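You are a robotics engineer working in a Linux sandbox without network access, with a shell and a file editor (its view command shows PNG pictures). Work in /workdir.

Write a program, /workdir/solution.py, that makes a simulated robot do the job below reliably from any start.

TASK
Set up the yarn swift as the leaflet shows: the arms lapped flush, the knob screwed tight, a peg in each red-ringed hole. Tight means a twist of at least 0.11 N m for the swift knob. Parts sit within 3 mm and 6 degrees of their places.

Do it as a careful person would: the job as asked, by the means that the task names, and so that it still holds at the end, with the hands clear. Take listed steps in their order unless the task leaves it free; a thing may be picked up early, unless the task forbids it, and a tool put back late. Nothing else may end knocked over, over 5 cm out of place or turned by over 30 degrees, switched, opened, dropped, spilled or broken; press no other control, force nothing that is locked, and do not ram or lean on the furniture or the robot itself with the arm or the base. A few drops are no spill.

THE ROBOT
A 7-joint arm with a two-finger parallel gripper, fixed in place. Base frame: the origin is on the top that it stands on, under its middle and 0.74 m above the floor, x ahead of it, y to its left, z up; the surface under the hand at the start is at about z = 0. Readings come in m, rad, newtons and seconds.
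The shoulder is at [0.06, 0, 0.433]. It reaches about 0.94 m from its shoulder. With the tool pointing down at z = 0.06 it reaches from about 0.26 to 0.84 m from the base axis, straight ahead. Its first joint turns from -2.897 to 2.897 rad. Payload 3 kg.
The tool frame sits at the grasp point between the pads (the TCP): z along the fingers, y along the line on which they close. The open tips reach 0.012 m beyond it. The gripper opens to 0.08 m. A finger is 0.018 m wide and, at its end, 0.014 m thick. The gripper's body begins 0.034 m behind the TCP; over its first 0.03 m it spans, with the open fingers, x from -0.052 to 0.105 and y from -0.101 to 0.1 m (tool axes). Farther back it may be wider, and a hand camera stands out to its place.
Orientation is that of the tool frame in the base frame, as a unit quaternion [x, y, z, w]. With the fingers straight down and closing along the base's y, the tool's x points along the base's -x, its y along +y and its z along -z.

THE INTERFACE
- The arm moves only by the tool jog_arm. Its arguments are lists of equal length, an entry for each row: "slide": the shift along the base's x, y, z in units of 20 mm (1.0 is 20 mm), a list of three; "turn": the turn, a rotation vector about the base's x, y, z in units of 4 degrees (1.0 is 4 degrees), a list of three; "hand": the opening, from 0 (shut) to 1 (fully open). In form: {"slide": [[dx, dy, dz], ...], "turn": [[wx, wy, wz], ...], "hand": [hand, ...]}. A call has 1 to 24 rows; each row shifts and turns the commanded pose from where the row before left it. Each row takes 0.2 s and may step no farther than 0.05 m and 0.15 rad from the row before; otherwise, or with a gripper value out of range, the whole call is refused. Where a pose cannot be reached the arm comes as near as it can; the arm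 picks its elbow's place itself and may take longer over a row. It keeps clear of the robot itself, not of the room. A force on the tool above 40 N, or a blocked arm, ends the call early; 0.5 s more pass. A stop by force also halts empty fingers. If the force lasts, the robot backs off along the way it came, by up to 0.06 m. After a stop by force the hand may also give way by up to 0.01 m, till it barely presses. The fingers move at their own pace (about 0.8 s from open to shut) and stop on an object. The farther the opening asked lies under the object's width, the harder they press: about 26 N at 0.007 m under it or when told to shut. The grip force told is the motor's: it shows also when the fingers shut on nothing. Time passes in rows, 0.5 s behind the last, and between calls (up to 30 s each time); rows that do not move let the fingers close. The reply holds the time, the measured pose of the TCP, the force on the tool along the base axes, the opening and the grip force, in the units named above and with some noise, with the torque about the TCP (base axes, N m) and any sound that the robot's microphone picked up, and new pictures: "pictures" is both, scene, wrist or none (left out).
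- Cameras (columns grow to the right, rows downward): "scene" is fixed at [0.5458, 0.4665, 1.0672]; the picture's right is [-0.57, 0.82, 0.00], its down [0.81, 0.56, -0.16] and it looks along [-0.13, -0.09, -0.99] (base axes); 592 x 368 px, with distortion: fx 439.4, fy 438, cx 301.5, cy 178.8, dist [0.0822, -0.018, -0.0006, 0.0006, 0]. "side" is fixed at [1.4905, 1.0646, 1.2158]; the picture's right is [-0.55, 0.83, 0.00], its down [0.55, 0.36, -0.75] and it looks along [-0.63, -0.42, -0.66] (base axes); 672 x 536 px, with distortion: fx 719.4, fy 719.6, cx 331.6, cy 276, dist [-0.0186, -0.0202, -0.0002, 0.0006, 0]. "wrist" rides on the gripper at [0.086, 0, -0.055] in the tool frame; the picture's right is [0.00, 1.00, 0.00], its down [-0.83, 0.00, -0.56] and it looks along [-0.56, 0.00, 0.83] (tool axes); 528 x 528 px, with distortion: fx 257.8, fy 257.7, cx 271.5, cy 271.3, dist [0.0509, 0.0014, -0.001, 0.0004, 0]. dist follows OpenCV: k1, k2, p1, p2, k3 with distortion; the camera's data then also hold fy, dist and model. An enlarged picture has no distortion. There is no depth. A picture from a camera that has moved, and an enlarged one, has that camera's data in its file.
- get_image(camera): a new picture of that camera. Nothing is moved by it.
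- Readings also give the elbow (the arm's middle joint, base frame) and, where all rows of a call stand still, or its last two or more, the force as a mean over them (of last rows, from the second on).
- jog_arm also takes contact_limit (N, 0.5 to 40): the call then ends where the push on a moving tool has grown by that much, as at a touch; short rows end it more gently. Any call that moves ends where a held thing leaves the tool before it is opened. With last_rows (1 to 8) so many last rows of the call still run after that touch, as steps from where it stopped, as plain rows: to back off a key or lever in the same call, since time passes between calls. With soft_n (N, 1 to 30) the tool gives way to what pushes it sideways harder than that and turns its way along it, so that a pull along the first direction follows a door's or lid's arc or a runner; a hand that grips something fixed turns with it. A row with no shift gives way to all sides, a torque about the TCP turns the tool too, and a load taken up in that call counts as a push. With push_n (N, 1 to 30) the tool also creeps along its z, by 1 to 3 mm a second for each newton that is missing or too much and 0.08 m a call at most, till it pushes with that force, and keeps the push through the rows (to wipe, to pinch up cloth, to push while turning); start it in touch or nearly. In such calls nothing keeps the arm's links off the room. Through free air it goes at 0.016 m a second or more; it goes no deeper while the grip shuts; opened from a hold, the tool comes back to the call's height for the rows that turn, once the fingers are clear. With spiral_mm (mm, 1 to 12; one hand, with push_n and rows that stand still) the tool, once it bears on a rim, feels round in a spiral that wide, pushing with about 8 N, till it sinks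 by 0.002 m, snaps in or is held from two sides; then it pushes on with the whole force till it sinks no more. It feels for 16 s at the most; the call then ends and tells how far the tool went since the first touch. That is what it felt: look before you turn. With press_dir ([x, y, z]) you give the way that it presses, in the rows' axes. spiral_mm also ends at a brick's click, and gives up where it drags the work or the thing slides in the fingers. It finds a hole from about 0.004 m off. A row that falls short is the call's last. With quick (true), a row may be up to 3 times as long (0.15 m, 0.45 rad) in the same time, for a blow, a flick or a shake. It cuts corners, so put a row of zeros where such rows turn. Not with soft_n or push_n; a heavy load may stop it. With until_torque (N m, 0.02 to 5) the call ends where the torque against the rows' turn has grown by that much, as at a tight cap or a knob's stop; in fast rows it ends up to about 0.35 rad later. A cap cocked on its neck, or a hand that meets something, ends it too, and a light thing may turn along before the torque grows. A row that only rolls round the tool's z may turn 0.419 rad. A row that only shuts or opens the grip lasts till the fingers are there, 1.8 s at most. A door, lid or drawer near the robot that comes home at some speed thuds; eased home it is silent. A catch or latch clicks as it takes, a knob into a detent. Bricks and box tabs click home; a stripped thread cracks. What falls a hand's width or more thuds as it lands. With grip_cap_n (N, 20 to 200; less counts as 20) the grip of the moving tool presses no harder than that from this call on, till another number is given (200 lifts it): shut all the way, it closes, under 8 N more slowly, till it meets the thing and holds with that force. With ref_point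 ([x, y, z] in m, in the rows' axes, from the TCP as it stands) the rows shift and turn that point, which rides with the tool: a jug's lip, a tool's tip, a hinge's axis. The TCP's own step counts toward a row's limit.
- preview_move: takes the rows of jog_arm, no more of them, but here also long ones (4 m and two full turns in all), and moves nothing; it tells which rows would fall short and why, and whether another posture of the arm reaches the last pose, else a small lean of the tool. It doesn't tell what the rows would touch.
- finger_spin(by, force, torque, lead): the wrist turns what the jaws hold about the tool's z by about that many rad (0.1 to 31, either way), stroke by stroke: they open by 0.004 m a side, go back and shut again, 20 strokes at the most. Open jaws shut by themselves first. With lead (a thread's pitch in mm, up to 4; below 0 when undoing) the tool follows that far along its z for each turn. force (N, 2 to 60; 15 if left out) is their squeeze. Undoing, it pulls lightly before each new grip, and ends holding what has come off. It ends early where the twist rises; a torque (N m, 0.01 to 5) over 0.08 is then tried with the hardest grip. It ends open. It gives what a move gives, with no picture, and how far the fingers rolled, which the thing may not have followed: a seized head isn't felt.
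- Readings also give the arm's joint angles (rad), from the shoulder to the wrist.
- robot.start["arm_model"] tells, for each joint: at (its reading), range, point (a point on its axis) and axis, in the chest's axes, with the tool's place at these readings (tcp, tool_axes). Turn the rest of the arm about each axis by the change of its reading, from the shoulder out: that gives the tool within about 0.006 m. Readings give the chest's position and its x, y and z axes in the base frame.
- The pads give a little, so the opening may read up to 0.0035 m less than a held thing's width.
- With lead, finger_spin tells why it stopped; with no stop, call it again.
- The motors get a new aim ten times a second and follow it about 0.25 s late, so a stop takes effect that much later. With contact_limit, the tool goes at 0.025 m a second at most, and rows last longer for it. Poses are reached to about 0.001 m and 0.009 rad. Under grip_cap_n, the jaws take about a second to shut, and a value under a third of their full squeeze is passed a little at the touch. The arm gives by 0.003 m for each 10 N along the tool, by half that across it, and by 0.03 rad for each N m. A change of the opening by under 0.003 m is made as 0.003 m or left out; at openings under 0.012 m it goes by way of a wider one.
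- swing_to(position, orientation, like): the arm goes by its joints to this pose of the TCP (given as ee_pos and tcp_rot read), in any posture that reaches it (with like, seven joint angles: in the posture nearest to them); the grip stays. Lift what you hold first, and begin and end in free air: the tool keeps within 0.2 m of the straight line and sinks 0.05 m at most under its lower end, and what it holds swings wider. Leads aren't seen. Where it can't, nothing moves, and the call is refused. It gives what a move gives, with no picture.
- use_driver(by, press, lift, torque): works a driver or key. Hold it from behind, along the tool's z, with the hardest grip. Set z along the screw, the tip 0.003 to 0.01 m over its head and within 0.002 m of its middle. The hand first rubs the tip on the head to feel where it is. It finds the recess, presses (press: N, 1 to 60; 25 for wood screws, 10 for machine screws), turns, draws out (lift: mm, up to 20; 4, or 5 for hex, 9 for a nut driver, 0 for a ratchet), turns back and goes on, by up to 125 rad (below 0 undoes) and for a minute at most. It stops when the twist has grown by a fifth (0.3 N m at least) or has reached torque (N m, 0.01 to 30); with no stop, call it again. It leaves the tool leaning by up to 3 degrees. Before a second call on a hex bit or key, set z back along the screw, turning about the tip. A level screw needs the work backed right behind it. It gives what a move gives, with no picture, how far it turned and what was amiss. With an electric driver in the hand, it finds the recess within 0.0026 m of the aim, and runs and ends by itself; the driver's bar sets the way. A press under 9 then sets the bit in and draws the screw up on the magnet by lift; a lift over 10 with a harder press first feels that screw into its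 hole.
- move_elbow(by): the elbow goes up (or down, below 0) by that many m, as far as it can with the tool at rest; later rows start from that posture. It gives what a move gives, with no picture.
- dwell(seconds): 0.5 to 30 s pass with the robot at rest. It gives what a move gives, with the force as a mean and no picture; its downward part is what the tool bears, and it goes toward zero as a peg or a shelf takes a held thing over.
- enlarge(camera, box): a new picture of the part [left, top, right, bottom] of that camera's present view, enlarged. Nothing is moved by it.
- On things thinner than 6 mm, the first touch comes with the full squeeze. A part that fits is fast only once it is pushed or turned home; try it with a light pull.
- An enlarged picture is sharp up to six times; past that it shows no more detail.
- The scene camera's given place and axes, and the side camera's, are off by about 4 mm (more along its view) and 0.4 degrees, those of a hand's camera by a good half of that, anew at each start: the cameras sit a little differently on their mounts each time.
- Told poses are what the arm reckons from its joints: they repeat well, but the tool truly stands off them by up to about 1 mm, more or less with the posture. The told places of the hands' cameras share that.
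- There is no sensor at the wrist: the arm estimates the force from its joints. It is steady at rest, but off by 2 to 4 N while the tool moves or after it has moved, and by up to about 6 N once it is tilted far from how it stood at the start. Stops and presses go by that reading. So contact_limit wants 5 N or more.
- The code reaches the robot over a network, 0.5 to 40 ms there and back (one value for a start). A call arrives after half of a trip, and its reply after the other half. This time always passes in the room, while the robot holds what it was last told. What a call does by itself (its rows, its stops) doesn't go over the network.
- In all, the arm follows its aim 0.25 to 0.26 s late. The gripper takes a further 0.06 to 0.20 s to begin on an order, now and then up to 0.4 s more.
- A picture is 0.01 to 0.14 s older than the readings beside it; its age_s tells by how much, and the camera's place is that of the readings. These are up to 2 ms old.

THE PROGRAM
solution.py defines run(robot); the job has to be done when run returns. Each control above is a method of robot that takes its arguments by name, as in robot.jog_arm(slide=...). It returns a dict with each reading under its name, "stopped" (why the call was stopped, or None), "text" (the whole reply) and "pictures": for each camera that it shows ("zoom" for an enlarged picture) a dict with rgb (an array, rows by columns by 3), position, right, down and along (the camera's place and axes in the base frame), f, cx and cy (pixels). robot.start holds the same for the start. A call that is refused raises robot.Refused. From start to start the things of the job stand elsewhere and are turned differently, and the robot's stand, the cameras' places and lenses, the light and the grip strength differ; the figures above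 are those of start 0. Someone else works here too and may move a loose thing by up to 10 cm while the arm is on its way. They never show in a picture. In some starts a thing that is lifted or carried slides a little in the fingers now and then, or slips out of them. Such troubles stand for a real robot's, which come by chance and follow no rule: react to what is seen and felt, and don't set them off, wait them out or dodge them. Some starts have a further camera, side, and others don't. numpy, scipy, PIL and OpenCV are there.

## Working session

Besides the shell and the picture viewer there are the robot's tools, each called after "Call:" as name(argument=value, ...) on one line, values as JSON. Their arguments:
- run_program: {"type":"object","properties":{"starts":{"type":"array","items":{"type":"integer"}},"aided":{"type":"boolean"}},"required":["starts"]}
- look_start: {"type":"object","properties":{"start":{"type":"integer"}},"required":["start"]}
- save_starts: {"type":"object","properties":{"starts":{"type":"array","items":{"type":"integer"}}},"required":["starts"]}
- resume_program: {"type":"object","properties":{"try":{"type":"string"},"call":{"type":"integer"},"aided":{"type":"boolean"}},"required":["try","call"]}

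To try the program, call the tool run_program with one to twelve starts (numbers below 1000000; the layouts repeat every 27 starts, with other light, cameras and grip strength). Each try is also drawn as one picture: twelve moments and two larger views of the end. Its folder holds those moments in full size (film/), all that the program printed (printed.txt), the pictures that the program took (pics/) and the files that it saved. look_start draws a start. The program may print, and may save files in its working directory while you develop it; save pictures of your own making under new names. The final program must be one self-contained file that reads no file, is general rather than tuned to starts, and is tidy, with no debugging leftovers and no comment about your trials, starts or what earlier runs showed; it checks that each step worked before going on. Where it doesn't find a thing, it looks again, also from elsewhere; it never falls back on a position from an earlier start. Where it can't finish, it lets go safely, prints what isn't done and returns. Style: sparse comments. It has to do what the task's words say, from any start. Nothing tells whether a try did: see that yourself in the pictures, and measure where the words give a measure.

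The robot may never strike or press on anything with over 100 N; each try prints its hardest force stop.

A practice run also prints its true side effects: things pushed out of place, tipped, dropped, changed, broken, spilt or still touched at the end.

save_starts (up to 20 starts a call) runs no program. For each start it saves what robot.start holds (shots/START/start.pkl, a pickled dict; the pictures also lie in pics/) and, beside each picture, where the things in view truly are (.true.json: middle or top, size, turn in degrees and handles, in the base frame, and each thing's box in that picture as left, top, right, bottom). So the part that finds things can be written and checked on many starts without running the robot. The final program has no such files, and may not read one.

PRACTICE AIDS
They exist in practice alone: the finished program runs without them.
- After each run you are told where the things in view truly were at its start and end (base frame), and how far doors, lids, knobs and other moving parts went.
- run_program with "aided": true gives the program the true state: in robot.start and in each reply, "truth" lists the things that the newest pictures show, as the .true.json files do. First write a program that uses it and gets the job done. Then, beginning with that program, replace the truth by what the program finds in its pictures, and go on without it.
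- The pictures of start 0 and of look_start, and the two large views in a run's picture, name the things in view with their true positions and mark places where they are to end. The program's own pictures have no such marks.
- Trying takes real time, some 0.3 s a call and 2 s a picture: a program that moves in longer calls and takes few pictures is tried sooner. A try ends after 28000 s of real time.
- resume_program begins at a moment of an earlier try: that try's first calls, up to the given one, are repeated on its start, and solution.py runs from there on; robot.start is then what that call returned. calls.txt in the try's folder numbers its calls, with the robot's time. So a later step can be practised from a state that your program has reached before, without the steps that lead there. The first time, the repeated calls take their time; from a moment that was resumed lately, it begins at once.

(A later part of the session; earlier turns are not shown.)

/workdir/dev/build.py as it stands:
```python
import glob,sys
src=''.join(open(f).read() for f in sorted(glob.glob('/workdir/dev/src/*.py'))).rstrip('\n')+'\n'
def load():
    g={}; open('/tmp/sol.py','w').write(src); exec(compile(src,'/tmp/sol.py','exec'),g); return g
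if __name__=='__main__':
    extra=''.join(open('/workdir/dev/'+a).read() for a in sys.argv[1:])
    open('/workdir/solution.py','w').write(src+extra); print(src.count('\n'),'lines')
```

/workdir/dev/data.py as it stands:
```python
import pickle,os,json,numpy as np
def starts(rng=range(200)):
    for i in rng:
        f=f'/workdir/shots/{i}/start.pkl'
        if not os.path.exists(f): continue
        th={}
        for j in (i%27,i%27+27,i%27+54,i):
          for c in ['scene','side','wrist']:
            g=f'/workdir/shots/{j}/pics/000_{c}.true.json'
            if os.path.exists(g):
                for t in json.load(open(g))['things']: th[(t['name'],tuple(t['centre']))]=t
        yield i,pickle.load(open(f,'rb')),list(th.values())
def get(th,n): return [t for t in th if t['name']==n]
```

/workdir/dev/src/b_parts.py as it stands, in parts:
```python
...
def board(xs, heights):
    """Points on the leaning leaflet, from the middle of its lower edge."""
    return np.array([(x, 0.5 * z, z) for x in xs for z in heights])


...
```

View /workdir/view/s2.png

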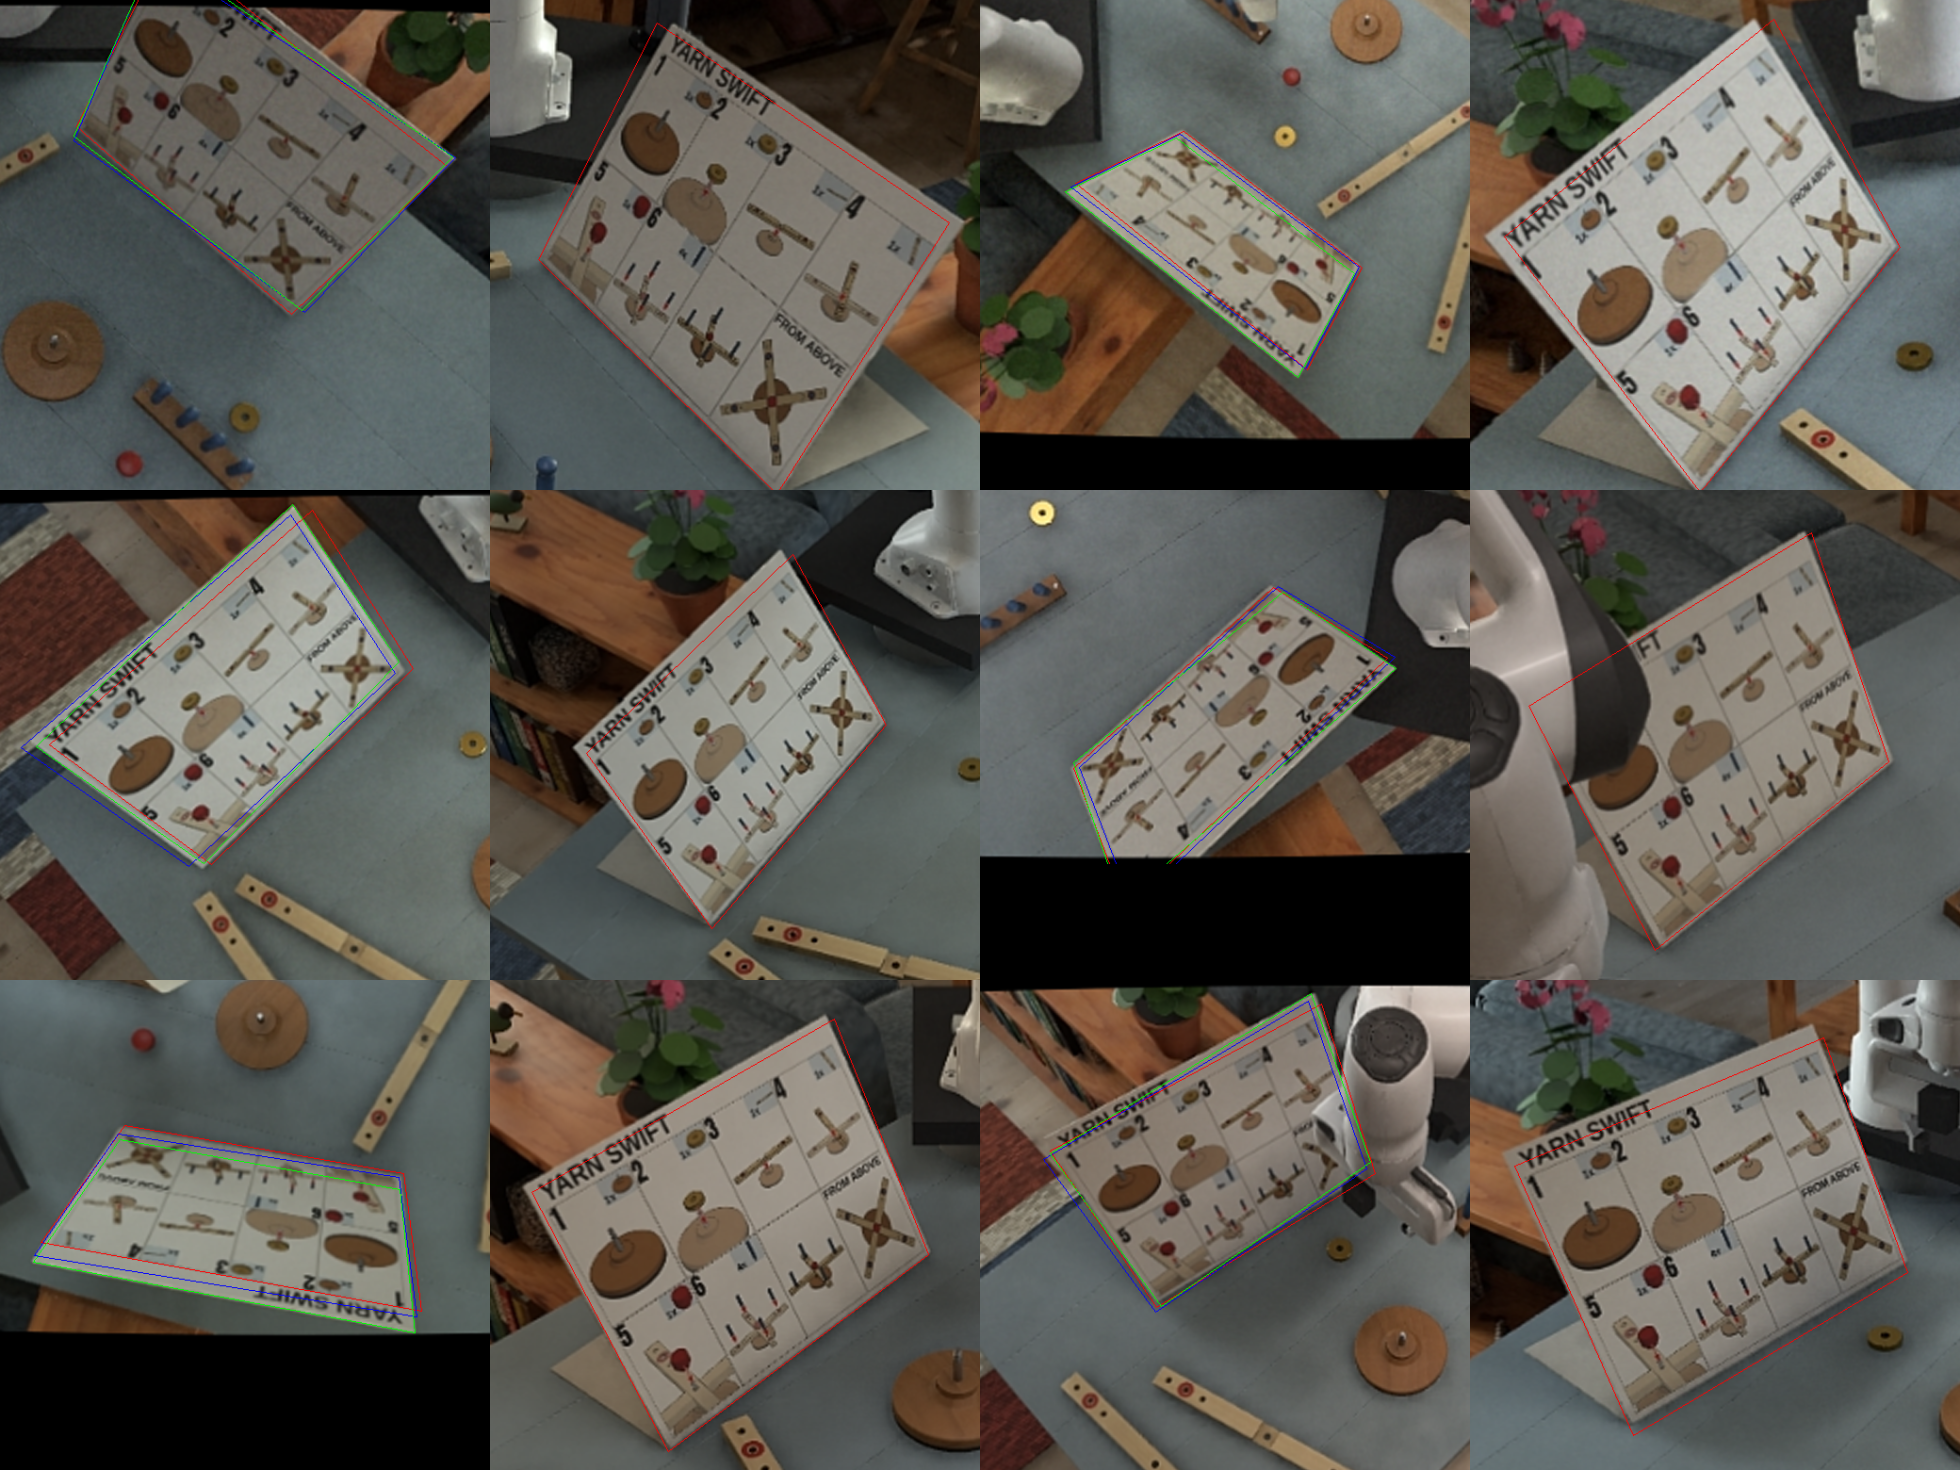

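```bash
cd /workdir/dev; sed -i 's/(x, 0.5 \* z, z)/(x, 0.585 * z, z)/' src/b_parts.py; python3 t1.py 0 40 | sed 's/ | foot/\n      foot/' | awk '{printf "%s", $0; if (NR%2==0) print ""}' | cut -c1-250
```

```text
0 1.3s leaf 0.71 0.45 0.43 0.36 | q0.80 [-0.003  0.096] 0.1 | 0.13      foot 1.00(1) 0.26(800) | ring 1.00(2) 0.08(179) | knob 0.58(9) 0.43(924) | arm 0.99(2) 0.95(2) 0.19(274) | rack 0.73(4) 0.50(48)
1 1.2s leaf 0.67 0.46 0.43 0.33 | q0.65 [-0.     0.104] -0.1 | 0.14      foot 1.00(9) 0.38(701) | ring 0.97(3) 0.44(724) | knob 1.00(7) 0.25(764) | arm 1.00(7) 0.88(8) 0.23(271) | rack 0.89(1) 0.41(45)
2 1.3s leaf 0.87 0.53 0.48 0.36 | q0.81 [-0.005  0.102] 0.4 | 0.14      foot 0.98(1) 0.33(1035) | ring 0.97(5) 0.47(645) | knob 1.00(6) 0.48(777) | arm 0.97(7) 0.96(5) 0.27(274) | rack 0.08(532) 0.08(946)
3 1.3s leaf 0.61 0.49 0.41 0.40 | q0.85 [0.001 0.116] -0.3 | 0.19      foot 0.84(12) 0.38(639) | ring 0.98(9) 0.38(837) | knob 1.00(8) 0.30(821) | arm 0.86(13) 0.51(9) 0.12(218) | rack 0.92(12) 0.44(48)
4 1.3s leaf 0.71 0.43 0.43 0.38 | q0.80 [0.009 0.09 ] -0.1 | 0.12      foot 1.00(9) 0.39(771) | ring 0.99(9) 0.08(447) | knob 1.00(11) 0.42(627) | arm 1.00(11) 1.00(10) 0.31(272) | rack 0.88(9) 0.61(41)
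5 1.3s leaf 0.52 0.36 0.33 0.28 | q0.83 | 0.12      foot 1.00 0.40 | ring 1.00 0.08 | knob 1.00 0.28 | arm 0.99 0.99 0.21 | rack 0.98 0.44
6 1.3s leaf 0.53 0.37 0.36 0.36 | q0.78 [0.007 0.091] -0.5 | 0.11      foot 1.00(8) 0.37(406) | ring 1.00(4) 0.08(485) | knob 1.00(5) 0.52(557) | arm 1.00(8) 0.99(8) 0.20(334) | rack 0.88(7) 0.58(41)
8 1.2s leaf 0.87 0.53 0.46 0.42 | q0.71 [0.013 0.091] -0.0 | 0.17      foot 1.00(15) 0.26(26) | ring 0.97(15) 0.08(168) | knob 0.94(11) 0.43(918) | arm 1.00(12) 1.00(12) 0.30(275) | rack 0.95(13) 0.49(53)
9 1.2s leaf 0.84 0.63 0.51 0.37 | q0.65 | 0.14      foot 1.00 0.27 | ring 0.98 0.47 | knob 1.00 0.16 | arm 0.92 0.89 0.27 | rack 0.74 0.34
10 1.2s leaf 0.58 0.44 0.43 0.41 | q0.82 | 0.22      foot 1.00 0.32 | ring 1.00 0.08 | knob 1.00 0.10 | arm 0.99 0.95 0.26 | rack 0.94 0.44
11 1.2s leaf 0.65 0.38 0.36 0.35 | q0.97 [-0.002  0.103] 0.4 | 0.11      foot 1.00(8) 0.50(1043) | ring 0.97(6) 0.08(934) | knob 1.00(8) 0.46(725) | arm 0.89(9) 0.58(9) 0.18(41) | rack 0.87(8) 0.41(51)
12 1.1s leaf 0.59 0.41 0.41 0.38 | q0.91 [0.001 0.086] 0.8 | 0.17      foot 1.00(7) 0.51(815) | ring 0.92(5) 0.07(439) | knob 1.00(11) 0.31(805) | arm 0.98(6) 0.97(5) 0.28(283) | rack 0.98(9) 0.43(49)
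13 1.1s leaf 0.52 0.37 0.34 0.32 | q0.95 [0.004 0.095] -0.2 | 0.11      foot 1.00(6) 0.41(563) | ring 1.00(8) 0.08(170) | knob 1.00(6) 0.13(708) | arm 1.00(7) 0.99(7) 0.20(270) | rack 1.00(6) 0.44(42)
14 1.2s leaf 0.57 0.55 0.42 0.39 | q0.52 [-0.066  0.092] -0.3 | 0.15      foot 0.46(16) 0.28(785) | ring 1.00(13) 0.08(167) | knob 1.00(13) 0.27(761) | arm 0.79(11) 0.50(10) 0.13(800) | rack 0.98(11) 0.43(53)
15 1.1s leaf 0.53 0.36 0.32 0.29 | q0.64 | 0.12      foot 1.00(13) 0.25(54) | ring 0.96(15) 0.08(263) | knob 1.00(18) 0.49(863) | arm 1.00(15) 0.98(13) 0.20(501) | rack 0.96(22) 0.44(41)
16 1.2s leaf 0.86 0.52 0.47 0.43 | q0.69 [-0.006  0.097] -0.3 | 0.15      foot 1.00(6) 0.34(518) | ring 0.08(513) 0.07(60) | knob 1.00(7) 0.11(342) | arm 1.00(6) 0.99(7) 0.27(278) | rack 0.10(581) 0.09(630)
17 1.2s leaf 0.32 0.21 0.19 0.18 | q0.93 | 0.11      foot 1.00 0.35 | ring 0.07 0.07 | knob 1.00 0.29 | arm 1.00 0.98 0.20 | rack 0.95 0.43
18 1.2s leaf 0.57 0.51 0.41 0.40 | q0.44 [0.047 0.095] -0.1 | 0.23      foot 1.00(5) 0.49(861) | ring 0.98(4) 0.17(608) | knob 1.00(7) 0.43(702) | arm 1.00(7) 0.98(8) 0.42(225) | rack 0.58(11) 0.49(975)
19 1.2s leaf 0.48 0.34 0.33 0.33 | q0.87 | 0.11      foot 1.00(12) 0.28(663) | ring 1.00(10) 0.08(432) | knob 1.00(11) 0.48(648) | arm 1.00(9) 0.98(10) 0.25(285) | rack 0.97(10) 0.47(39)
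20 1.2s leaf 0.57 0.48 0.37 0.37 | q0.72 | 0.11      foot 1.00(8) 0.33(673) | ring 1.00(7) 0.08(374) | knob 1.00(4) 0.41(960) | arm 1.00(6) 0.10(79) 0.10(281) | rack 0.95(6) 0.48(42)
21 1.3s leaf 0.84 0.50 0.46 0.43 | q0.91 | 0.14      foot 1.00(4) 0.37(540) | ring 0.95(4) 0.40(863) | knob 1.00(1) 0.52(661) | arm 1.00(3) 0.99(2) 0.18(273) | rack 0.61(5) 0.31(48)
22 1.3s leaf 0.24 0.20 0.18 0.12 | q0.47 [ 0.041 -0.569] 0.1 | 0.12      foot 0.38(571) 0.35(503) | ring 0.08(389) 0.08(31) | knob 1.00(9) 0.42(714) | arm 0.97(9) 0.51(8) 0.23(287) | rack 0.92(8) 0.44(52)
23 1.3s leaf 0.66 0.52 0.41 0.35 | q0.94 | 0.19      foot 1.00(8) 0.36(578) | ring 0.96(4) 0.23(844) | knob 1.00(4) 0.39(501) | arm 0.47(4) 0.12(68) 0.11(636) | rack 0.90(4) 0.43(48)
24 1.4s leaf 0.49 0.38 0.39 0.34 | q1.00 [0.    0.103] -0.2 | 0.20      foot 1.00(9) 0.28(673) | ring 1.00(10) 0.08(623) | knob 1.00(8) 0.16(714) | arm 1.00(6) 1.00(6) 0.26(268) | rack 1.00(8) 0.44(44)
25 1.4s leaf 0.53 0.36 0.35 0.32 | q0.78 | 0.12      foot 1.00(2) 0.27(42) | ring 1.00(4) 0.08(844) | knob 1.00(11) 0.52(567) | arm 1.00(5) 0.99(5) 0.29(275) | rack 0.89(9) 0.51(57)
26 1.3s leaf 0.74 0.60 0.41 0.40 | q0.78 [-0.     0.099] -0.9 | 0.13      foot 1.00(5) 0.30(542) | ring 1.00(8) 0.07(447) | knob 1.00(6) 0.17(581) | arm 0.98(7) 0.89(8) 0.20(245) | rack 0.99(6) 0.44(46)
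27 1.3s leaf 0.29 0.23 0.22 0.20 | q0.94 [0.01  0.091] -0.2 | 0.20      foot 1.00(9) 0.39(495) | ring 0.91(10) 0.08(174) | knob 1.00(9) 0.11(472) | arm 0.94(14) 0.93(14) 0.22(285) | rack 0.92(9) 0.42(36)
28 1.3s leaf 0.38 0.26 0.23 0.20 | q0.93 [0.007 0.098] -0.6 | 0.14      foot 1.00(9) 0.41(587) | ring 1.00(13) 0.08(178) | knob 1.00(8) 0.10(322) | arm 0.99(4) 0.63(6) 0.20(276) | rack 0.89(11) 0.42(35)
29 1.4s leaf 0.54 0.32 0.31 0.30 | q0.80 [0.004 0.091] 0.6 | 0.28      foot 1.00(1) 0.38(530) | ring 0.98(3) 0.11(801) | knob 1.00(3) 0.45(627) | arm 0.99(4) 0.97(2) 0.27(280) | rack 0.94(3) 0.43(41)
30 1.2s leaf 0.66 0.47 0.47 0.36 | q0.73 [0.006 0.096] 0.6 | 0.15      foot 1.00(9) 0.42(808) | ring 1.00(6) 0.67(794) | knob 1.00(6) 0.35(709) | arm 0.98(6) 0.94(8) 0.23(276) | rack 0.92(6) 0.50(49)
31 1.2s leaf 0.39 0.30 0.26 0.25 | q0.88 [0.004 0.084] -0.2 | 0.13      foot 1.00(11) 0.37(513) | ring 0.99(9) 0.35(572) | knob 1.00(8) 0.21(307) | arm 0.99(16) 0.94(17) 0.28(283) | rack 0.98(9) 0.44(48)
32 1.3s leaf 0.62 0.52 0.42 0.40 | q0.70 | 0.13      foot 1.00 0.45 | ring 1.00 0.08 | knob 1.00 0.43 | arm 0.99 0.93 0.25 | rack 0.46 0.40
33 1.2s leaf 0.67 0.50 0.38 0.38 | q1.00 [0.006 0.093] -0.4 | 0.21      foot 1.00(4) 0.48(684) | ring 0.99(6) 0.09(940) | knob 1.00(1) 0.48(184) | arm 1.00(8) 1.00(4) 0.21(196) | rack 0.95(2) 0.51(44)
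34 1.2s leaf 0.55 0.37 0.32 0.31 | q0.98 | 0.16      foot 1.00(8) 0.37(820) | ring 0.08(238) 0.08(105) | knob 1.00(8) 0.49(576) | arm 0.98(9) 0.97(7) 0.13(436) | rack 0.87(4) 0.66(40)
35 1.2s leaf 0.28 0.17 0.14 0.13 | q1.00 [-0.001  0.098] -0.1 | 0.14      foot 1.00(2) 0.37(581) | ring 0.94(6) 0.08(162) | knob 1.00(2) 0.53(937) | arm 0.99(4) 0.98(5) 0.20(254) | rack 0.99(4) 0.43(40)
36 1.3s leaf 0.68 0.47 0.44 0.35 | q0.90 | 0.30      foot 1.00 0.24 | ring 1.00 0.08 | knob 0.49 0.37 | arm 0.99 0.97 0.30 | rack 0.57 0.35
37 1.3s leaf 0.21 0.18 0.17 0.17 | q0.86 | 0.17      foot 1.00 0.38 | ring 1.00 0.08 | knob 1.00 0.53 | arm 1.00 0.98 0.34 | rack 0.98 0.44
38 1.3s leaf 0.48 0.41 0.39 0.35 | q0.85 [0.008 0.093] 0.3 | 0.21      foot 1.00(4) 0.51(1029) | ring 1.00(6) 0.09(392) | knob 1.00(9) 0.34(877) | arm 0.95(0) 0.94(1) 0.30(278) | rack 0.97(8) 0.49(35)
39 1.3s leaf 0.40 0.34 0.32 0.30 | q0.90 [-0.012  0.075] 0.3 | 0.12      foot 1.00(13) 0.42(632) | ring 0.97(14) 0.08(222) | knob 1.00(18) 0.10(402) | arm 0.95(16) 0.27(18) 0.27(297) | rack 0.98(19) 0.44(49)
```

```bash
cd /workdir; ls; ls dev dev/src; cat dev/build.py; cat dev/src/a_head.py dev/src/b_parts.py
```

```text
dev
pics
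runs
shots
solution.py
start0
view
dev:
build.py
c1.py
c2.py
c3.py
d1.py
d2.py
data.py
dims.py
e1.py
e2.py
e3.py
e4.py
e5.py
e6.py
e7.py
e8.py
lib0.py
logsheet.py
m1.py
montage.py
sheet.py
src
t1.py
t2.py
t3.py
t4.py
view
vis0.py

dev/src:
a_head.py
b_parts.py
c_view.py
d_body.py
import glob,sys
src=''.join(open(f).read() for f in sorted(glob.glob('/workdir/dev/src/*.py'))).rstrip('\n')+'\n'
def load():
    g={}; open('/tmp/sol.py','w').write(src); exec(compile(src,'/tmp/sol.py','exec'),g); return g
if __name__=='__main__':
    extra=''.join(open('/workdir/dev/'+a).read() for a in sys.argv[1:])
    open('/workdir/solution.py','w').write(src+extra); print(src.count('\n'),'lines')
"""Sets up the yarn swift: thrust ring, two lapped arms, knob and four pegs on the foot."""
from itertools import product

import cv2
import numpy as np
from scipy.spatial.transform import Rotation

UP = np.array([0.0, 0.0, 1.0])
FLAT = np.array([1.0, 1.0, 0.0])
SHOULDER = np.array([0.06, 0.0, 0.0])


class Trouble(Exception):
    """A step that could not be done."""


class Dropped(Trouble):
    """The held part has left the fingers."""


# ---------------------------------------------------------------- geometry

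def turn(vector):
    return Rotation.from_rotvec(vector).as_matrix()


def heading(angle):
    return np.array([np.cos(angle), np.sin(angle), 0.0])


def bearing(vector):
    return np.arctan2(vector[..., 1], vector[..., 0])


def wrap(angle, period=2 * np.pi):
    return (angle + period / 2) % period - period / 2


def length(vector):
    return np.linalg.norm(vector, axis=-1)


def ramp(x, zero, one):
    return np.clip((x - zero) / (one - zero), 0, 1)


class Frame:
    """A rigid placement; calling it carries points into the parent's axes."""

    def __init__(self, p=(0, 0, 0), R=np.eye(3)):
        self.p, self.R = np.array(p, float), np.array(R, float)

    def __call__(self, points):
        return np.asarray(points) @ self.R.T + self.p

    def __matmul__(self, other):
        return Frame(self(other.p), self.R @ other.R)

    def inverse(self):
        return Frame(-self.p @ self.R, self.R.T)


def upright(p, yaw=0.0):
    return Frame(p, turn(UP * yaw))


def lathe(*profile, at=0.0):
    angles = np.arange(48) * np.pi / 24
    return np.array([(at + r * np.cos(a), r * np.sin(a), z) for r, z in profile for a in angles])


def block(xs, ys, zs, pitch=np.inf):
    spans = [np.linspace(a, b, max(2, int(np.ceil(abs(b - a) / pitch)) + 1)) for a, b in (xs, ys, zs)]
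    return np.array(list(product(*spans)))


# ---------------------------------------------------------------- the kit

class Shape:
    """Convex pieces, each with its colour: solids make the outline, marks lie on them."""

    def __init__(self, solids, marks=()):
        self.solids, self.marks = list(solids), list(marks)


class Pattern:
    """Spots that must (1), should (0.5) or must not (-1) show a colour, and the turns to try."""

    def __init__(self, terms, period=0.0, turns=1):
        self.terms, self.yaws = terms, np.arange(turns) * period / turns


def circle(radius, z, at=0.0, every=4):
    return lathe((radius, z), at=at)[::every]


def grid(xs, ys, zs):
    return np.array(list(product(xs, ys, zs)), float)


def arm_shape(notch_up):
    width, face = (-0.0149, 0.0149), 0.009 if notch_up else 0.018
    return Shape([('wood', block((-0.19, -0.015), width, (0, 0.018), 0.02)),
                  ('wood', block((0.015, 0.19), width, (0, 0.018), 0.02)),
                  ('wood', block((-0.015, 0.015), width, (face - 0.009, face)))],
                 [(None, lathe((0.0053, face)))]
                 + [('red', lathe((0.0119, 0.0186), at=x)) for x in (-PEG_RADIUS, PEG_RADIUS)]
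                 + [(None, lathe((0.0043, 0.018), at=x)) for x in (-0.17, -0.11, 0.11, 0.17)])


def board(xs, heights):
    """Points on the leaning leaflet, from the middle of its lower edge."""
    return np.array([(x, 0.585 * z, z) for x in xs for z in heights])


PEG_RADIUS, LEAFLET_TOP = 0.14, 0.265
RING_SEAT, ARM_SEAT, CROSS_TOP, KNOB_SEAT, SPINDLE_TOP = 0.040, 0.049, 0.067, 0.068, 0.082
TENON, RACK_SEAT = 0.015, 0.009
RACK_SLOTS = (-0.0675, -0.0225, 0.0225, 0.0675)
THREAD_PITCH_MM, KNOB_TORQUE = 1.25, 0.2

FOOT = Shape([('wood', lathe((0.0702, 0.0084), (0.0699, 0.018), (0.0674, 0.0208))),
              ('wood', lathe((0.022, 0.03), (0.022, RING_SEAT)))])
RING = Shape([('brass', lathe((0.019, 0), (0.02, 0.001), (0.02, 0.008), (0.019, 0.009)))],
             [(None, lathe((0.0056, 0.009)))])
KNOB = Shape([('red', lathe((0.011, 0.005), (0.017, 0.0078), (0.017, 0.0223), (0.016, 0.0252), (0.0148, 0.0263))),
              ('red', lathe((0.0112, 0), (0.0112, 0.008)))])
PEG = Shape([('blue', lathe((0.0079, TENON), (0.008, 0.076))),
             ('blue', lathe((0.0058, 0.0824), (0.009, 0.0872), (0.0089, 0.0914), (0.0056, 0.0952), (0, 0.096))),
             ('blue', lathe((0.0028, 0), (0.004, 0.0018), (0.004, TENON)))])
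SEATED_PEG = Shape(PEG.solids[:2])
LOWER_ARM, UPPER_ARM = arm_shape(True), arm_shape(False)
RED_RING = Shape([('red', lathe((0.0119, 0.0006)))])
LEAFLET = Shape([('paper', board((-0.21, 0.21), (0, LEAFLET_TOP)))])

FOOT_PATTERN = Pattern([('dark wood', 1, np.vstack([circle(r, 0.024, every=3) for r in (0.035, 0.05, 0.06)])),
                        ('dark wood', -1, circle(0.08, 0.014, every=2)),
                        ('table', 0.5, circle(0.088, 0.01, every=2))])
RING_PATTERN = Pattern([('brass', 1, circle(0.015, 0.009)), ('brass', -1, circle(0.027, 0.005))])
KNOB_PATTERN = Pattern([('red', 1, circle(0.011, 0.018)), ('red', 1, circle(0.002, 0.018, every=12)),
                        ('red', -1, circle(0.03, 0.014)), ('table', 0.5, circle(0.034, 0.014))])
ARM_PATTERN = Pattern([('wood', 1, grid([-0.182, -0.09, -0.06, -0.03, 0.03, 0.06, 0.09, 0.182], [-0.008, 0.008], [0.018])),
                       ('dark wood', -1, grid([-0.09, -0.05, 0.05, 0.09], [0], [0.018])),
                       ('reddish', 1, np.vstack([circle(0.008, 0.018, x, 8) for x in (-PEG_RADIUS, PEG_RADIUS)])),
                       ('table', 1, grid(np.linspace(-0.18, 0.18, 7), [-0.028, 0.028], [0.009]))], np.pi, 120)
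RACK_PATTERN = Pattern([('blue', 1, grid(RACK_SLOTS, [0], [0.035, 0.055, 0.075, 0.097])),
                        ('table', -1, grid(np.linspace(-0.09, 0.09, 7), [-0.01, 0.01], [0.024]))], np.pi, 60)
LEAFLET_PATTERN = Pattern([('paper', 1, board(np.linspace(-0.195, 0.195, 9), [0.015, 0.07, 0.13, 0.19, 0.25])),
                           ('bare', -1, board(np.linspace(-0.195, 0.195, 9), [0.015, 0.07, 0.13, 0.19, 0.25])),
                           ('paper', -1, np.vstack([board([-0.23, 0.23], [0.015, 0.07, 0.13, 0.19, 0.25]),
                                                    board(np.linspace(-0.195, 0.195, 5), [0.285])])),
                           ('bare', 1, grid(np.linspace(-0.195, 0.195, 9), [-0.018], [0]))], 2 * np.pi, 120)
```

```bash
cd /workdir; cat dev/src/c_view.py dev/src/d_body.py
```

```text
# ---------------------------------------------------------------- pictures

def chroma(rgb):
    log = np.log(cv2.GaussianBlur(rgb.astype(np.float32), (0, 0), 0.8) + 6)
    return np.dstack([log[..., 0] - log[..., 1], log[..., 1] - log[..., 2], log.mean(2)])


def table_tone(tones):
    """The commonest cool, bright colour among these samples."""
    tones = tones[tones[:, 2] > 3.9]
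    bins = np.arange(-0.6, 0.6, 0.02)
    count = cv2.GaussianBlur(np.histogram2d(tones[:, 0], tones[:, 1], bins)[0], (0, 0), 1.5)
    middles = bins[:-1] + 0.01
    peak = np.unravel_index(np.argmax(count * np.exp(-8 * np.add.outer(middles, middles))), count.shape)
    return np.median(tones[length(tones[:, :2] - middles[list(peak)]) < 0.06], axis=0)


def sample(image, pixels):
    pixels = np.clip(pixels, -9, 9999).astype(np.float32)
    return cv2.remap(image, pixels[..., 0], pixels[..., 1], cv2.INTER_LINEAR)


class View:
    """An undistorted picture with its camera; `seen` is zero where something hides the view."""

    def __init__(self, picture, camera, tone):
        self.camera, self.tone = camera, tone
        self.f = np.array([picture['f'], picture.get('fy', picture['f'])])
        self.c = np.array([picture['cx'], picture['cy']])
        self.rgb = picture['rgb'].astype(np.float32)
        self.seen = np.ones(self.rgb.shape[:2], np.float32)
        if picture.get('dist') is not None:
            lens = np.array([[self.f[0], 0, self.c[0]], [0, self.f[1], self.c[1]], [0, 0, 1]])
            self.rgb, self.seen = (cv2.undistort(image, lens, np.array(picture['dist']))
                                   for image in (self.rgb, self.seen))
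        self.seen = cv2.erode(np.float32(self.seen > 0.99), np.ones((5, 5)), borderValue=0)
        self.colours = {}

    def project(self, points, shift=Frame()):
        local = (self.camera @ shift).inverse()(points)
        return local[..., :2] / np.maximum(local[..., 2:], 1e-3) * self.f + self.c

    def depth(self, points):
        return (points - self.camera.p) @ self.camera.R[:, 2]

    def hull(self, points):
        """The corners of the outline of a convex body, in order."""
        points = points[self.depth(points) > 0.012]
        if len(points) < 3:
            return points[:0]
        return points[cv2.convexHull(np.float32(self.project(points)), returnPoints=False)[:, 0]]

    def cover(self, points):
        mask = np.zeros(self.seen.shape, np.float32)
        corners = self.hull(points)
        if len(corners):
            cv2.fillConvexPoly(mask, np.int32(np.round(self.project(corners))), 1.0)
        return mask

    def hide(self, points, rim=4):
        self.seen = self.seen * (1 - cv2.dilate(self.cover(points), np.ones((2 * rim + 1,) * 2)))

    def colour(self, name):
        """How far each pixel belongs to a material, from 0 to 1."""
        if not self.colours:
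            red, yellow, bright = cv2.split(np.float32(chroma(self.rgb) - self.tone))
            strength, hue = np.hypot(red, yellow), np.degrees(np.arctan2(yellow, red))
            warm = ramp(strength, 0.12, 0.24) * ramp(hue, 18, 30) * ramp(hue, 95, 80)
            brass = ramp(yellow, 0.25, 0.4) * ramp(hue, 55, 62) * ramp(hue, 110, 100)
            self.colours = {
                'table': ramp(strength, 0.16, 0.08) * ramp(bright, -1.3, -1.0),
                'bare': ramp(red, 0.06, 0.03) * ramp(strength, 0.16, 0.1) * ramp(bright, -0.8, -0.5),
                'paper': ramp(red, 0.03, 0.06) * ramp(strength, 0.26, 0.18) * ramp(bright, -0.55, -0.3),
                'wood': warm,
                'dark wood': warm * ramp(red, 0.26, 0.34) * ramp(hue, 58, 52),
                'brass': brass,
                'red': ramp(red - abs(yellow) * 1.5, 0.05, 0.25),
                'reddish': ramp(red - yellow, 0.04, 0.16) * ramp(strength, 0.15, 0.3),
                'blue': ramp(-red - yellow, 0.12, 0.28),
            }
        return self.colours[name]

    def outline(self, shape, frame):
        """Visible points on the outline of a shape: (colour, points in its axes, outward normals)."""
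        bodies = [frame(points) for _, points in shape.solids]
        covers = [self.cover(body) for body in bodies] if len(bodies) > 1 else []
        for k, (colour, points) in enumerate(shape.solids + shape.marks):
            corners = self.hull(frame(points))
            if len(corners) < 3:
                continue
            corners = np.vstack([corners, corners[:1]])
            sides = np.diff(self.project(corners), axis=0)
            run = np.r_[0, np.cumsum(length(sides))]
            spots = np.arange(0.5, run[-1], max(np.clip(run[-1] / 60, 2, 6), run[-1] / 3000))
            side = np.searchsorted(run, spots) - 1
            near = 1 / self.depth(corners)
            share = (spots - run[side]) / (run[side + 1] - run[side])
            share = share * near[side + 1] / (share * near[side + 1] + (1 - share) * near[side])
            points = corners[side] + share[:, None] * (corners[side + 1] - corners[side])
            normals = sides[side, ::-1] * [1, -1] / length(sides[side])[:, None]
            pixels = self.project(points)[None]
            keep = sample(self.seen, pixels)[0] > 0.99
            if k < len(covers):
                others = np.max(covers[:k] + covers[k + 1:], axis=0)
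                keep &= sample(others, pixels + 2.5 * normals)[0] < 0.5
            if keep.any():
                yield colour, frame.inverse()(points[keep]), normals[keep]

    def edges(self, pixels, normals, colour, reach):
        """Along each normal, the edge where the colour ends (any edge, without a colour)."""
        steps = np.arange(-np.ceil(reach) - 4, np.ceil(reach) + 4.1, 0.5)
        line = pixels[:, None] + steps[:, None] * normals[:, None]
        across = 1.2 * normals[:, None, ::-1] * [1, -1]
        profile = sum(sample(self.rgb, line + k * across) for k in (-1, 0, 1)) / 3
        jump = length(profile[:, 4:] - profile[:, :-4])
        before, peak, after = jump[:, 5:-7], jump[:, 6:-6], jump[:, 7:-5]
        steps = steps[8:-8]
        score = (peak >= before) * (peak > after) * (peak > 4) * peak / (peak + 12)
        score = score * (sample(self.seen, line)[:, 8:-8] > 0.99)
        if colour:
            share = cv2.blur(sample(self.colour(colour), line), (5, 1))
            inside, outside = share[:, 2:-14], share[:, 14:-2]
            score = score * (inside > 0.3) * (inside - 0.85 * np.minimum(inside, outside))
        best = np.arange(len(pixels)), np.argmax(score * np.exp(-0.5 * (steps / reach) ** 2), axis=1)
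        bend = np.minimum(before[best] - 2 * peak[best] + after[best], -1e-6)
        offset = steps[best[1]] + 0.25 * np.clip((before[best] - after[best]) / bend, -2, 2)
        return pixels + offset[:, None] * normals, score[best] > 0


def fit(views, shape, guess, slack, reach, axes=np.eye(3), camera_slack=np.zeros(6)):
    """Lay a shape's outline on the edges in the views.

    slack is how far it may shift and turn along the axes. Returns its frame, the share of the
    outline that lies on edges, and the shift of the camera that explains the views best.
    """
    scale = np.r_[slack, camera_slack]
    free = np.flatnonzero(scale)

    def placed(state):
        d = state * scale
        return (Frame(guess.p + axes @ d[:3], turn(axes @ d[3:6]) @ guess.R),
                Frame(d[6:9], turn(d[9:])))

    def misses(state):
        frame, shift = placed(state)
        return np.concatenate([((view.project(frame(points), shift) - found) * normals).sum(1) / blur
                               for view, points, normals, found, blur in marks])

    state = np.zeros(12)
    for span in np.geomspace(reach, 0.0005, 7):
        frame, shift = placed(state)
        marks, shown = [], 0
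        for view in views:
            for colour, points, normals in view.outline(shape, frame):
                zoom = view.f[0] / np.median(view.depth(frame(points)))
                pixels = view.project(frame(points), shift)
                found, good = view.edges(pixels, normals, colour, np.clip(span * zoom, 2, 90))
                marks.append((view, points[good], normals[good], found[good], np.hypot(0.35, 1e-4 * zoom)))
                shown += len(points)
        if sum(len(mark[1]) for mark in marks) < 12:
            return guess, 0.0, Frame()
        for _ in range(3):
            miss = misses(state)
            slope = np.column_stack([(misses(state + step) - miss) / 1e-3 for step in np.eye(12)[free] * 1e-3])
            weight = min(1, 40 * len(views) / len(miss)) / (1 + (miss / max(1.5, 1.5 * np.median(abs(miss)))) ** 2) ** 2
            state[free] -= np.linalg.solve(slope.T * weight @ slope + np.eye(len(free)),
                                           slope.T @ (weight * miss) + state[free])
    frame, shift = placed(state)
    return frame, np.sum(abs(misses(state)) < 2.5) / shown, shift


def ground_plan(view, image, middle, count, cell, z=0.0):
    """The image as seen from straight above, on the level z."""
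    axis = np.arange(-count, count + 1) * cell
    points = np.stack(np.meshgrid(axis + middle[0], axis + middle[1], [z], indexing='ij'), -1)[:, :, 0]
    return sample(image * view.seen, view.project(points))


def search(view, pattern, middle, half, cell=0.004):
    """The best places for a pattern within a square, as (score, frame), the best first."""
    rim = int(max(length(points[:, :2]).max() for _, _, points in pattern.terms) / cell) + 2
    count = int(half / cell)
    size, layers = 2 * count + 1, {}
    best, best_yaw = np.full((size, size), -9.0), np.zeros((size, size))
    for yaw in pattern.yaws:
        terms = []
        for colour, weight, points in pattern.terms:
            total = np.zeros((size, size), np.float32)
            for x, y, z in upright((0, 0, 0), yaw)(points):
                key = colour, round(z, 4)
                if key not in layers:
                    layers[key] = ground_plan(view, 2 * view.colour(colour) - 1, middle, count + rim, cell, z)
                i, j = rim + round(x / cell), rim + round(y / cell)
                total += layers[key][i:i + size, j:j + size]
            terms.append(total * (weight / len(points)) + 1 - abs(weight))
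        score = 0.7 * np.min(terms, axis=0) + 0.3 * np.mean(terms, axis=0)
        best_yaw[score > best] = yaw
        best = np.maximum(best, score)
    ranking = best + 0.1 * cv2.blur(best, (3, 3))
    places = []
    for _ in range(4):
        i, j = np.unravel_index(np.argmax(ranking), ranking.shape)
        places.append((best[i, j], upright(middle * FLAT + np.array([i - count, j - count, 0]) * cell, best_yaw[i, j])))
        cv2.circle(ranking, (int(j), int(i)), int(max(0.04 / cell, rim / 4)), -9.0, -1)
    return places


# ---------------------------------------------------------------- the robot's body
# A pose is [x, y, z, yaw, tilt]: the hand camera looks along yaw; a positive tilt raises it.

def spin(axes, angles):
    return turn(axes * np.asarray(angles)[..., None])


def tool_axes(poses):
    poses = np.asarray(poses)
    return spin(UP, poses[..., 3]) @ np.diag([-1.0, 1.0, -1.0]) @ spin(np.array([0.0, 1.0, 0.0]), poses[..., 4])


def tool_frame(pose):
    return Frame(pose[:3], tool_axes(pose))


def finger_boxes(opening):
    """Corner pairs of the fingers' boxes, in the tool's axes."""
    gap = opening / 2
    return [np.sort(np.array(box) * [1, side, 1], axis=0) for side in (1, -1)
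            for box in (((-0.009, gap, -0.008), (0.009, gap + 0.014, 0.012)),
                        ((-0.011, gap + 0.005, -0.02), (0.011, gap + 0.021, -0.008)),
                        ((-0.011, gap + 0.008, -0.034), (0.011, gap + 0.027, -0.02)))]


HAND_BOXES = [np.array(box) for box in (((-0.032, -0.102, -0.1), (0.032, 0.102, -0.034)),
                                        ((-0.052, -0.04, -0.1), (0.0, 0.04, -0.034)),
                                        ((0.03, -0.025, -0.1), (0.107, 0.025, -0.034)),
                                        ((-0.055, -0.085, -0.165), (0.085, 0.085, -0.1)))]
PALM = block((-0.02, 0.016), (-0.1, 0.1), (-0.045, -0.034))
STAND = np.vstack([block((-0.19, 0.15), (-0.13, 0.21), (0.07, 0.1), 0.03),
                   block((-0.16, -0.1), (0.13, 0.19), (0.1, 0.7), 0.06)])


class Chain:
    """The arm's kinematics, for many postures at once."""

    def __init__(self, start):
        model, chest = start['arm_model'], Frame(start['chest position'], np.transpose(start['chest axes']))
        self.at, self.range = np.array(model['at']), np.array(model['range'])
        self.points, self.axes = chest(model['point']), np.array(model['axis']) @ chest.R.T
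        self.axes /= length(self.axes)[:, None]
        self.tool = chest @ Frame(model['tcp'], np.transpose(model['tool_axes']))

    def forward(self, q):
        R, p = np.tile(np.eye(3), (len(q), 1, 1)), np.zeros((len(q), 3))
        points, axes = [], []
        for k in range(7):
            points.append(R @ self.points[k] + p)
            axes.append(R @ self.axes[k])
            R = R @ spin(self.axes[k], q[:, k] - self.at[k])
            p = points[-1] - R @ self.points[k]
        return np.stack(points, 1), np.stack(axes, 1), R @ self.tool.p + p, R @ self.tool.R

    def solve(self, poses):
        """Elbow-up joint angles for the poses, and how far they stay from the joints' ends."""
        around = bearing(poses[:, :3] - SHOULDER)
        q = np.tile([0.0, 0.5, 0.0, 1.9, 0.0, 0.7, 0.0], (len(poses), 1))
        q[:, 0], q[:, 6] = around, around - poses[:, 3]
        wanted, used = tool_axes(poses), [0, 1, 3, 4, 5, 6]
        for _ in range(9):
            points, axes, p, R = self.forward(q)
            error = np.hstack([poses[:, :3] - p, 0.3 * Rotation.from_matrix(wanted @ R.transpose(0, 2, 1)).as_rotvec()])
            slope = np.concatenate([np.cross(axes, p[:, None] - points), 0.3 * axes], 2)[:, used]
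            step = np.linalg.solve(slope @ slope.transpose(0, 2, 1) + 1e-4 * np.eye(6), slope @ error[..., None])[..., 0]
            q[:, used] += step / np.maximum(1, abs(step).max(1, keepdims=True) / 0.6)
        spare = np.minimum(q - self.range[:, 0], self.range[:, 1] - q).min(1)
        return q, np.where(length(error) < 0.001, np.minimum(spare, q[:, 3] - 0.55), -1)

    def limbs(self, q):
        """The links as (from, to, radius), from the wrist to the base."""
        points, axes, p, R = self.forward(q)
        shoulder, elbow, wrist = points[:, 1], points[:, 3], points[:, 4]
        forearm = wrist - 0.384 * axes[:, 4]
        bulge = wrist + 0.075 * axes[:, 5]
        return [(p - 0.17 * R[..., 2], p - 0.25 * R[..., 2], 0.055), (p - 0.207 * R[..., 2], wrist, 0.06),
                (bulge, (forearm + wrist) / 2, 0.06), (forearm, wrist, 0.06),
                (elbow - 0.05 * axes[:, 3], elbow + 0.05 * axes[:, 3], 0.075),
                (shoulder, points[:, 2], 0.08), (shoulder - 0.3 * UP, shoulder, 0.125)]
```

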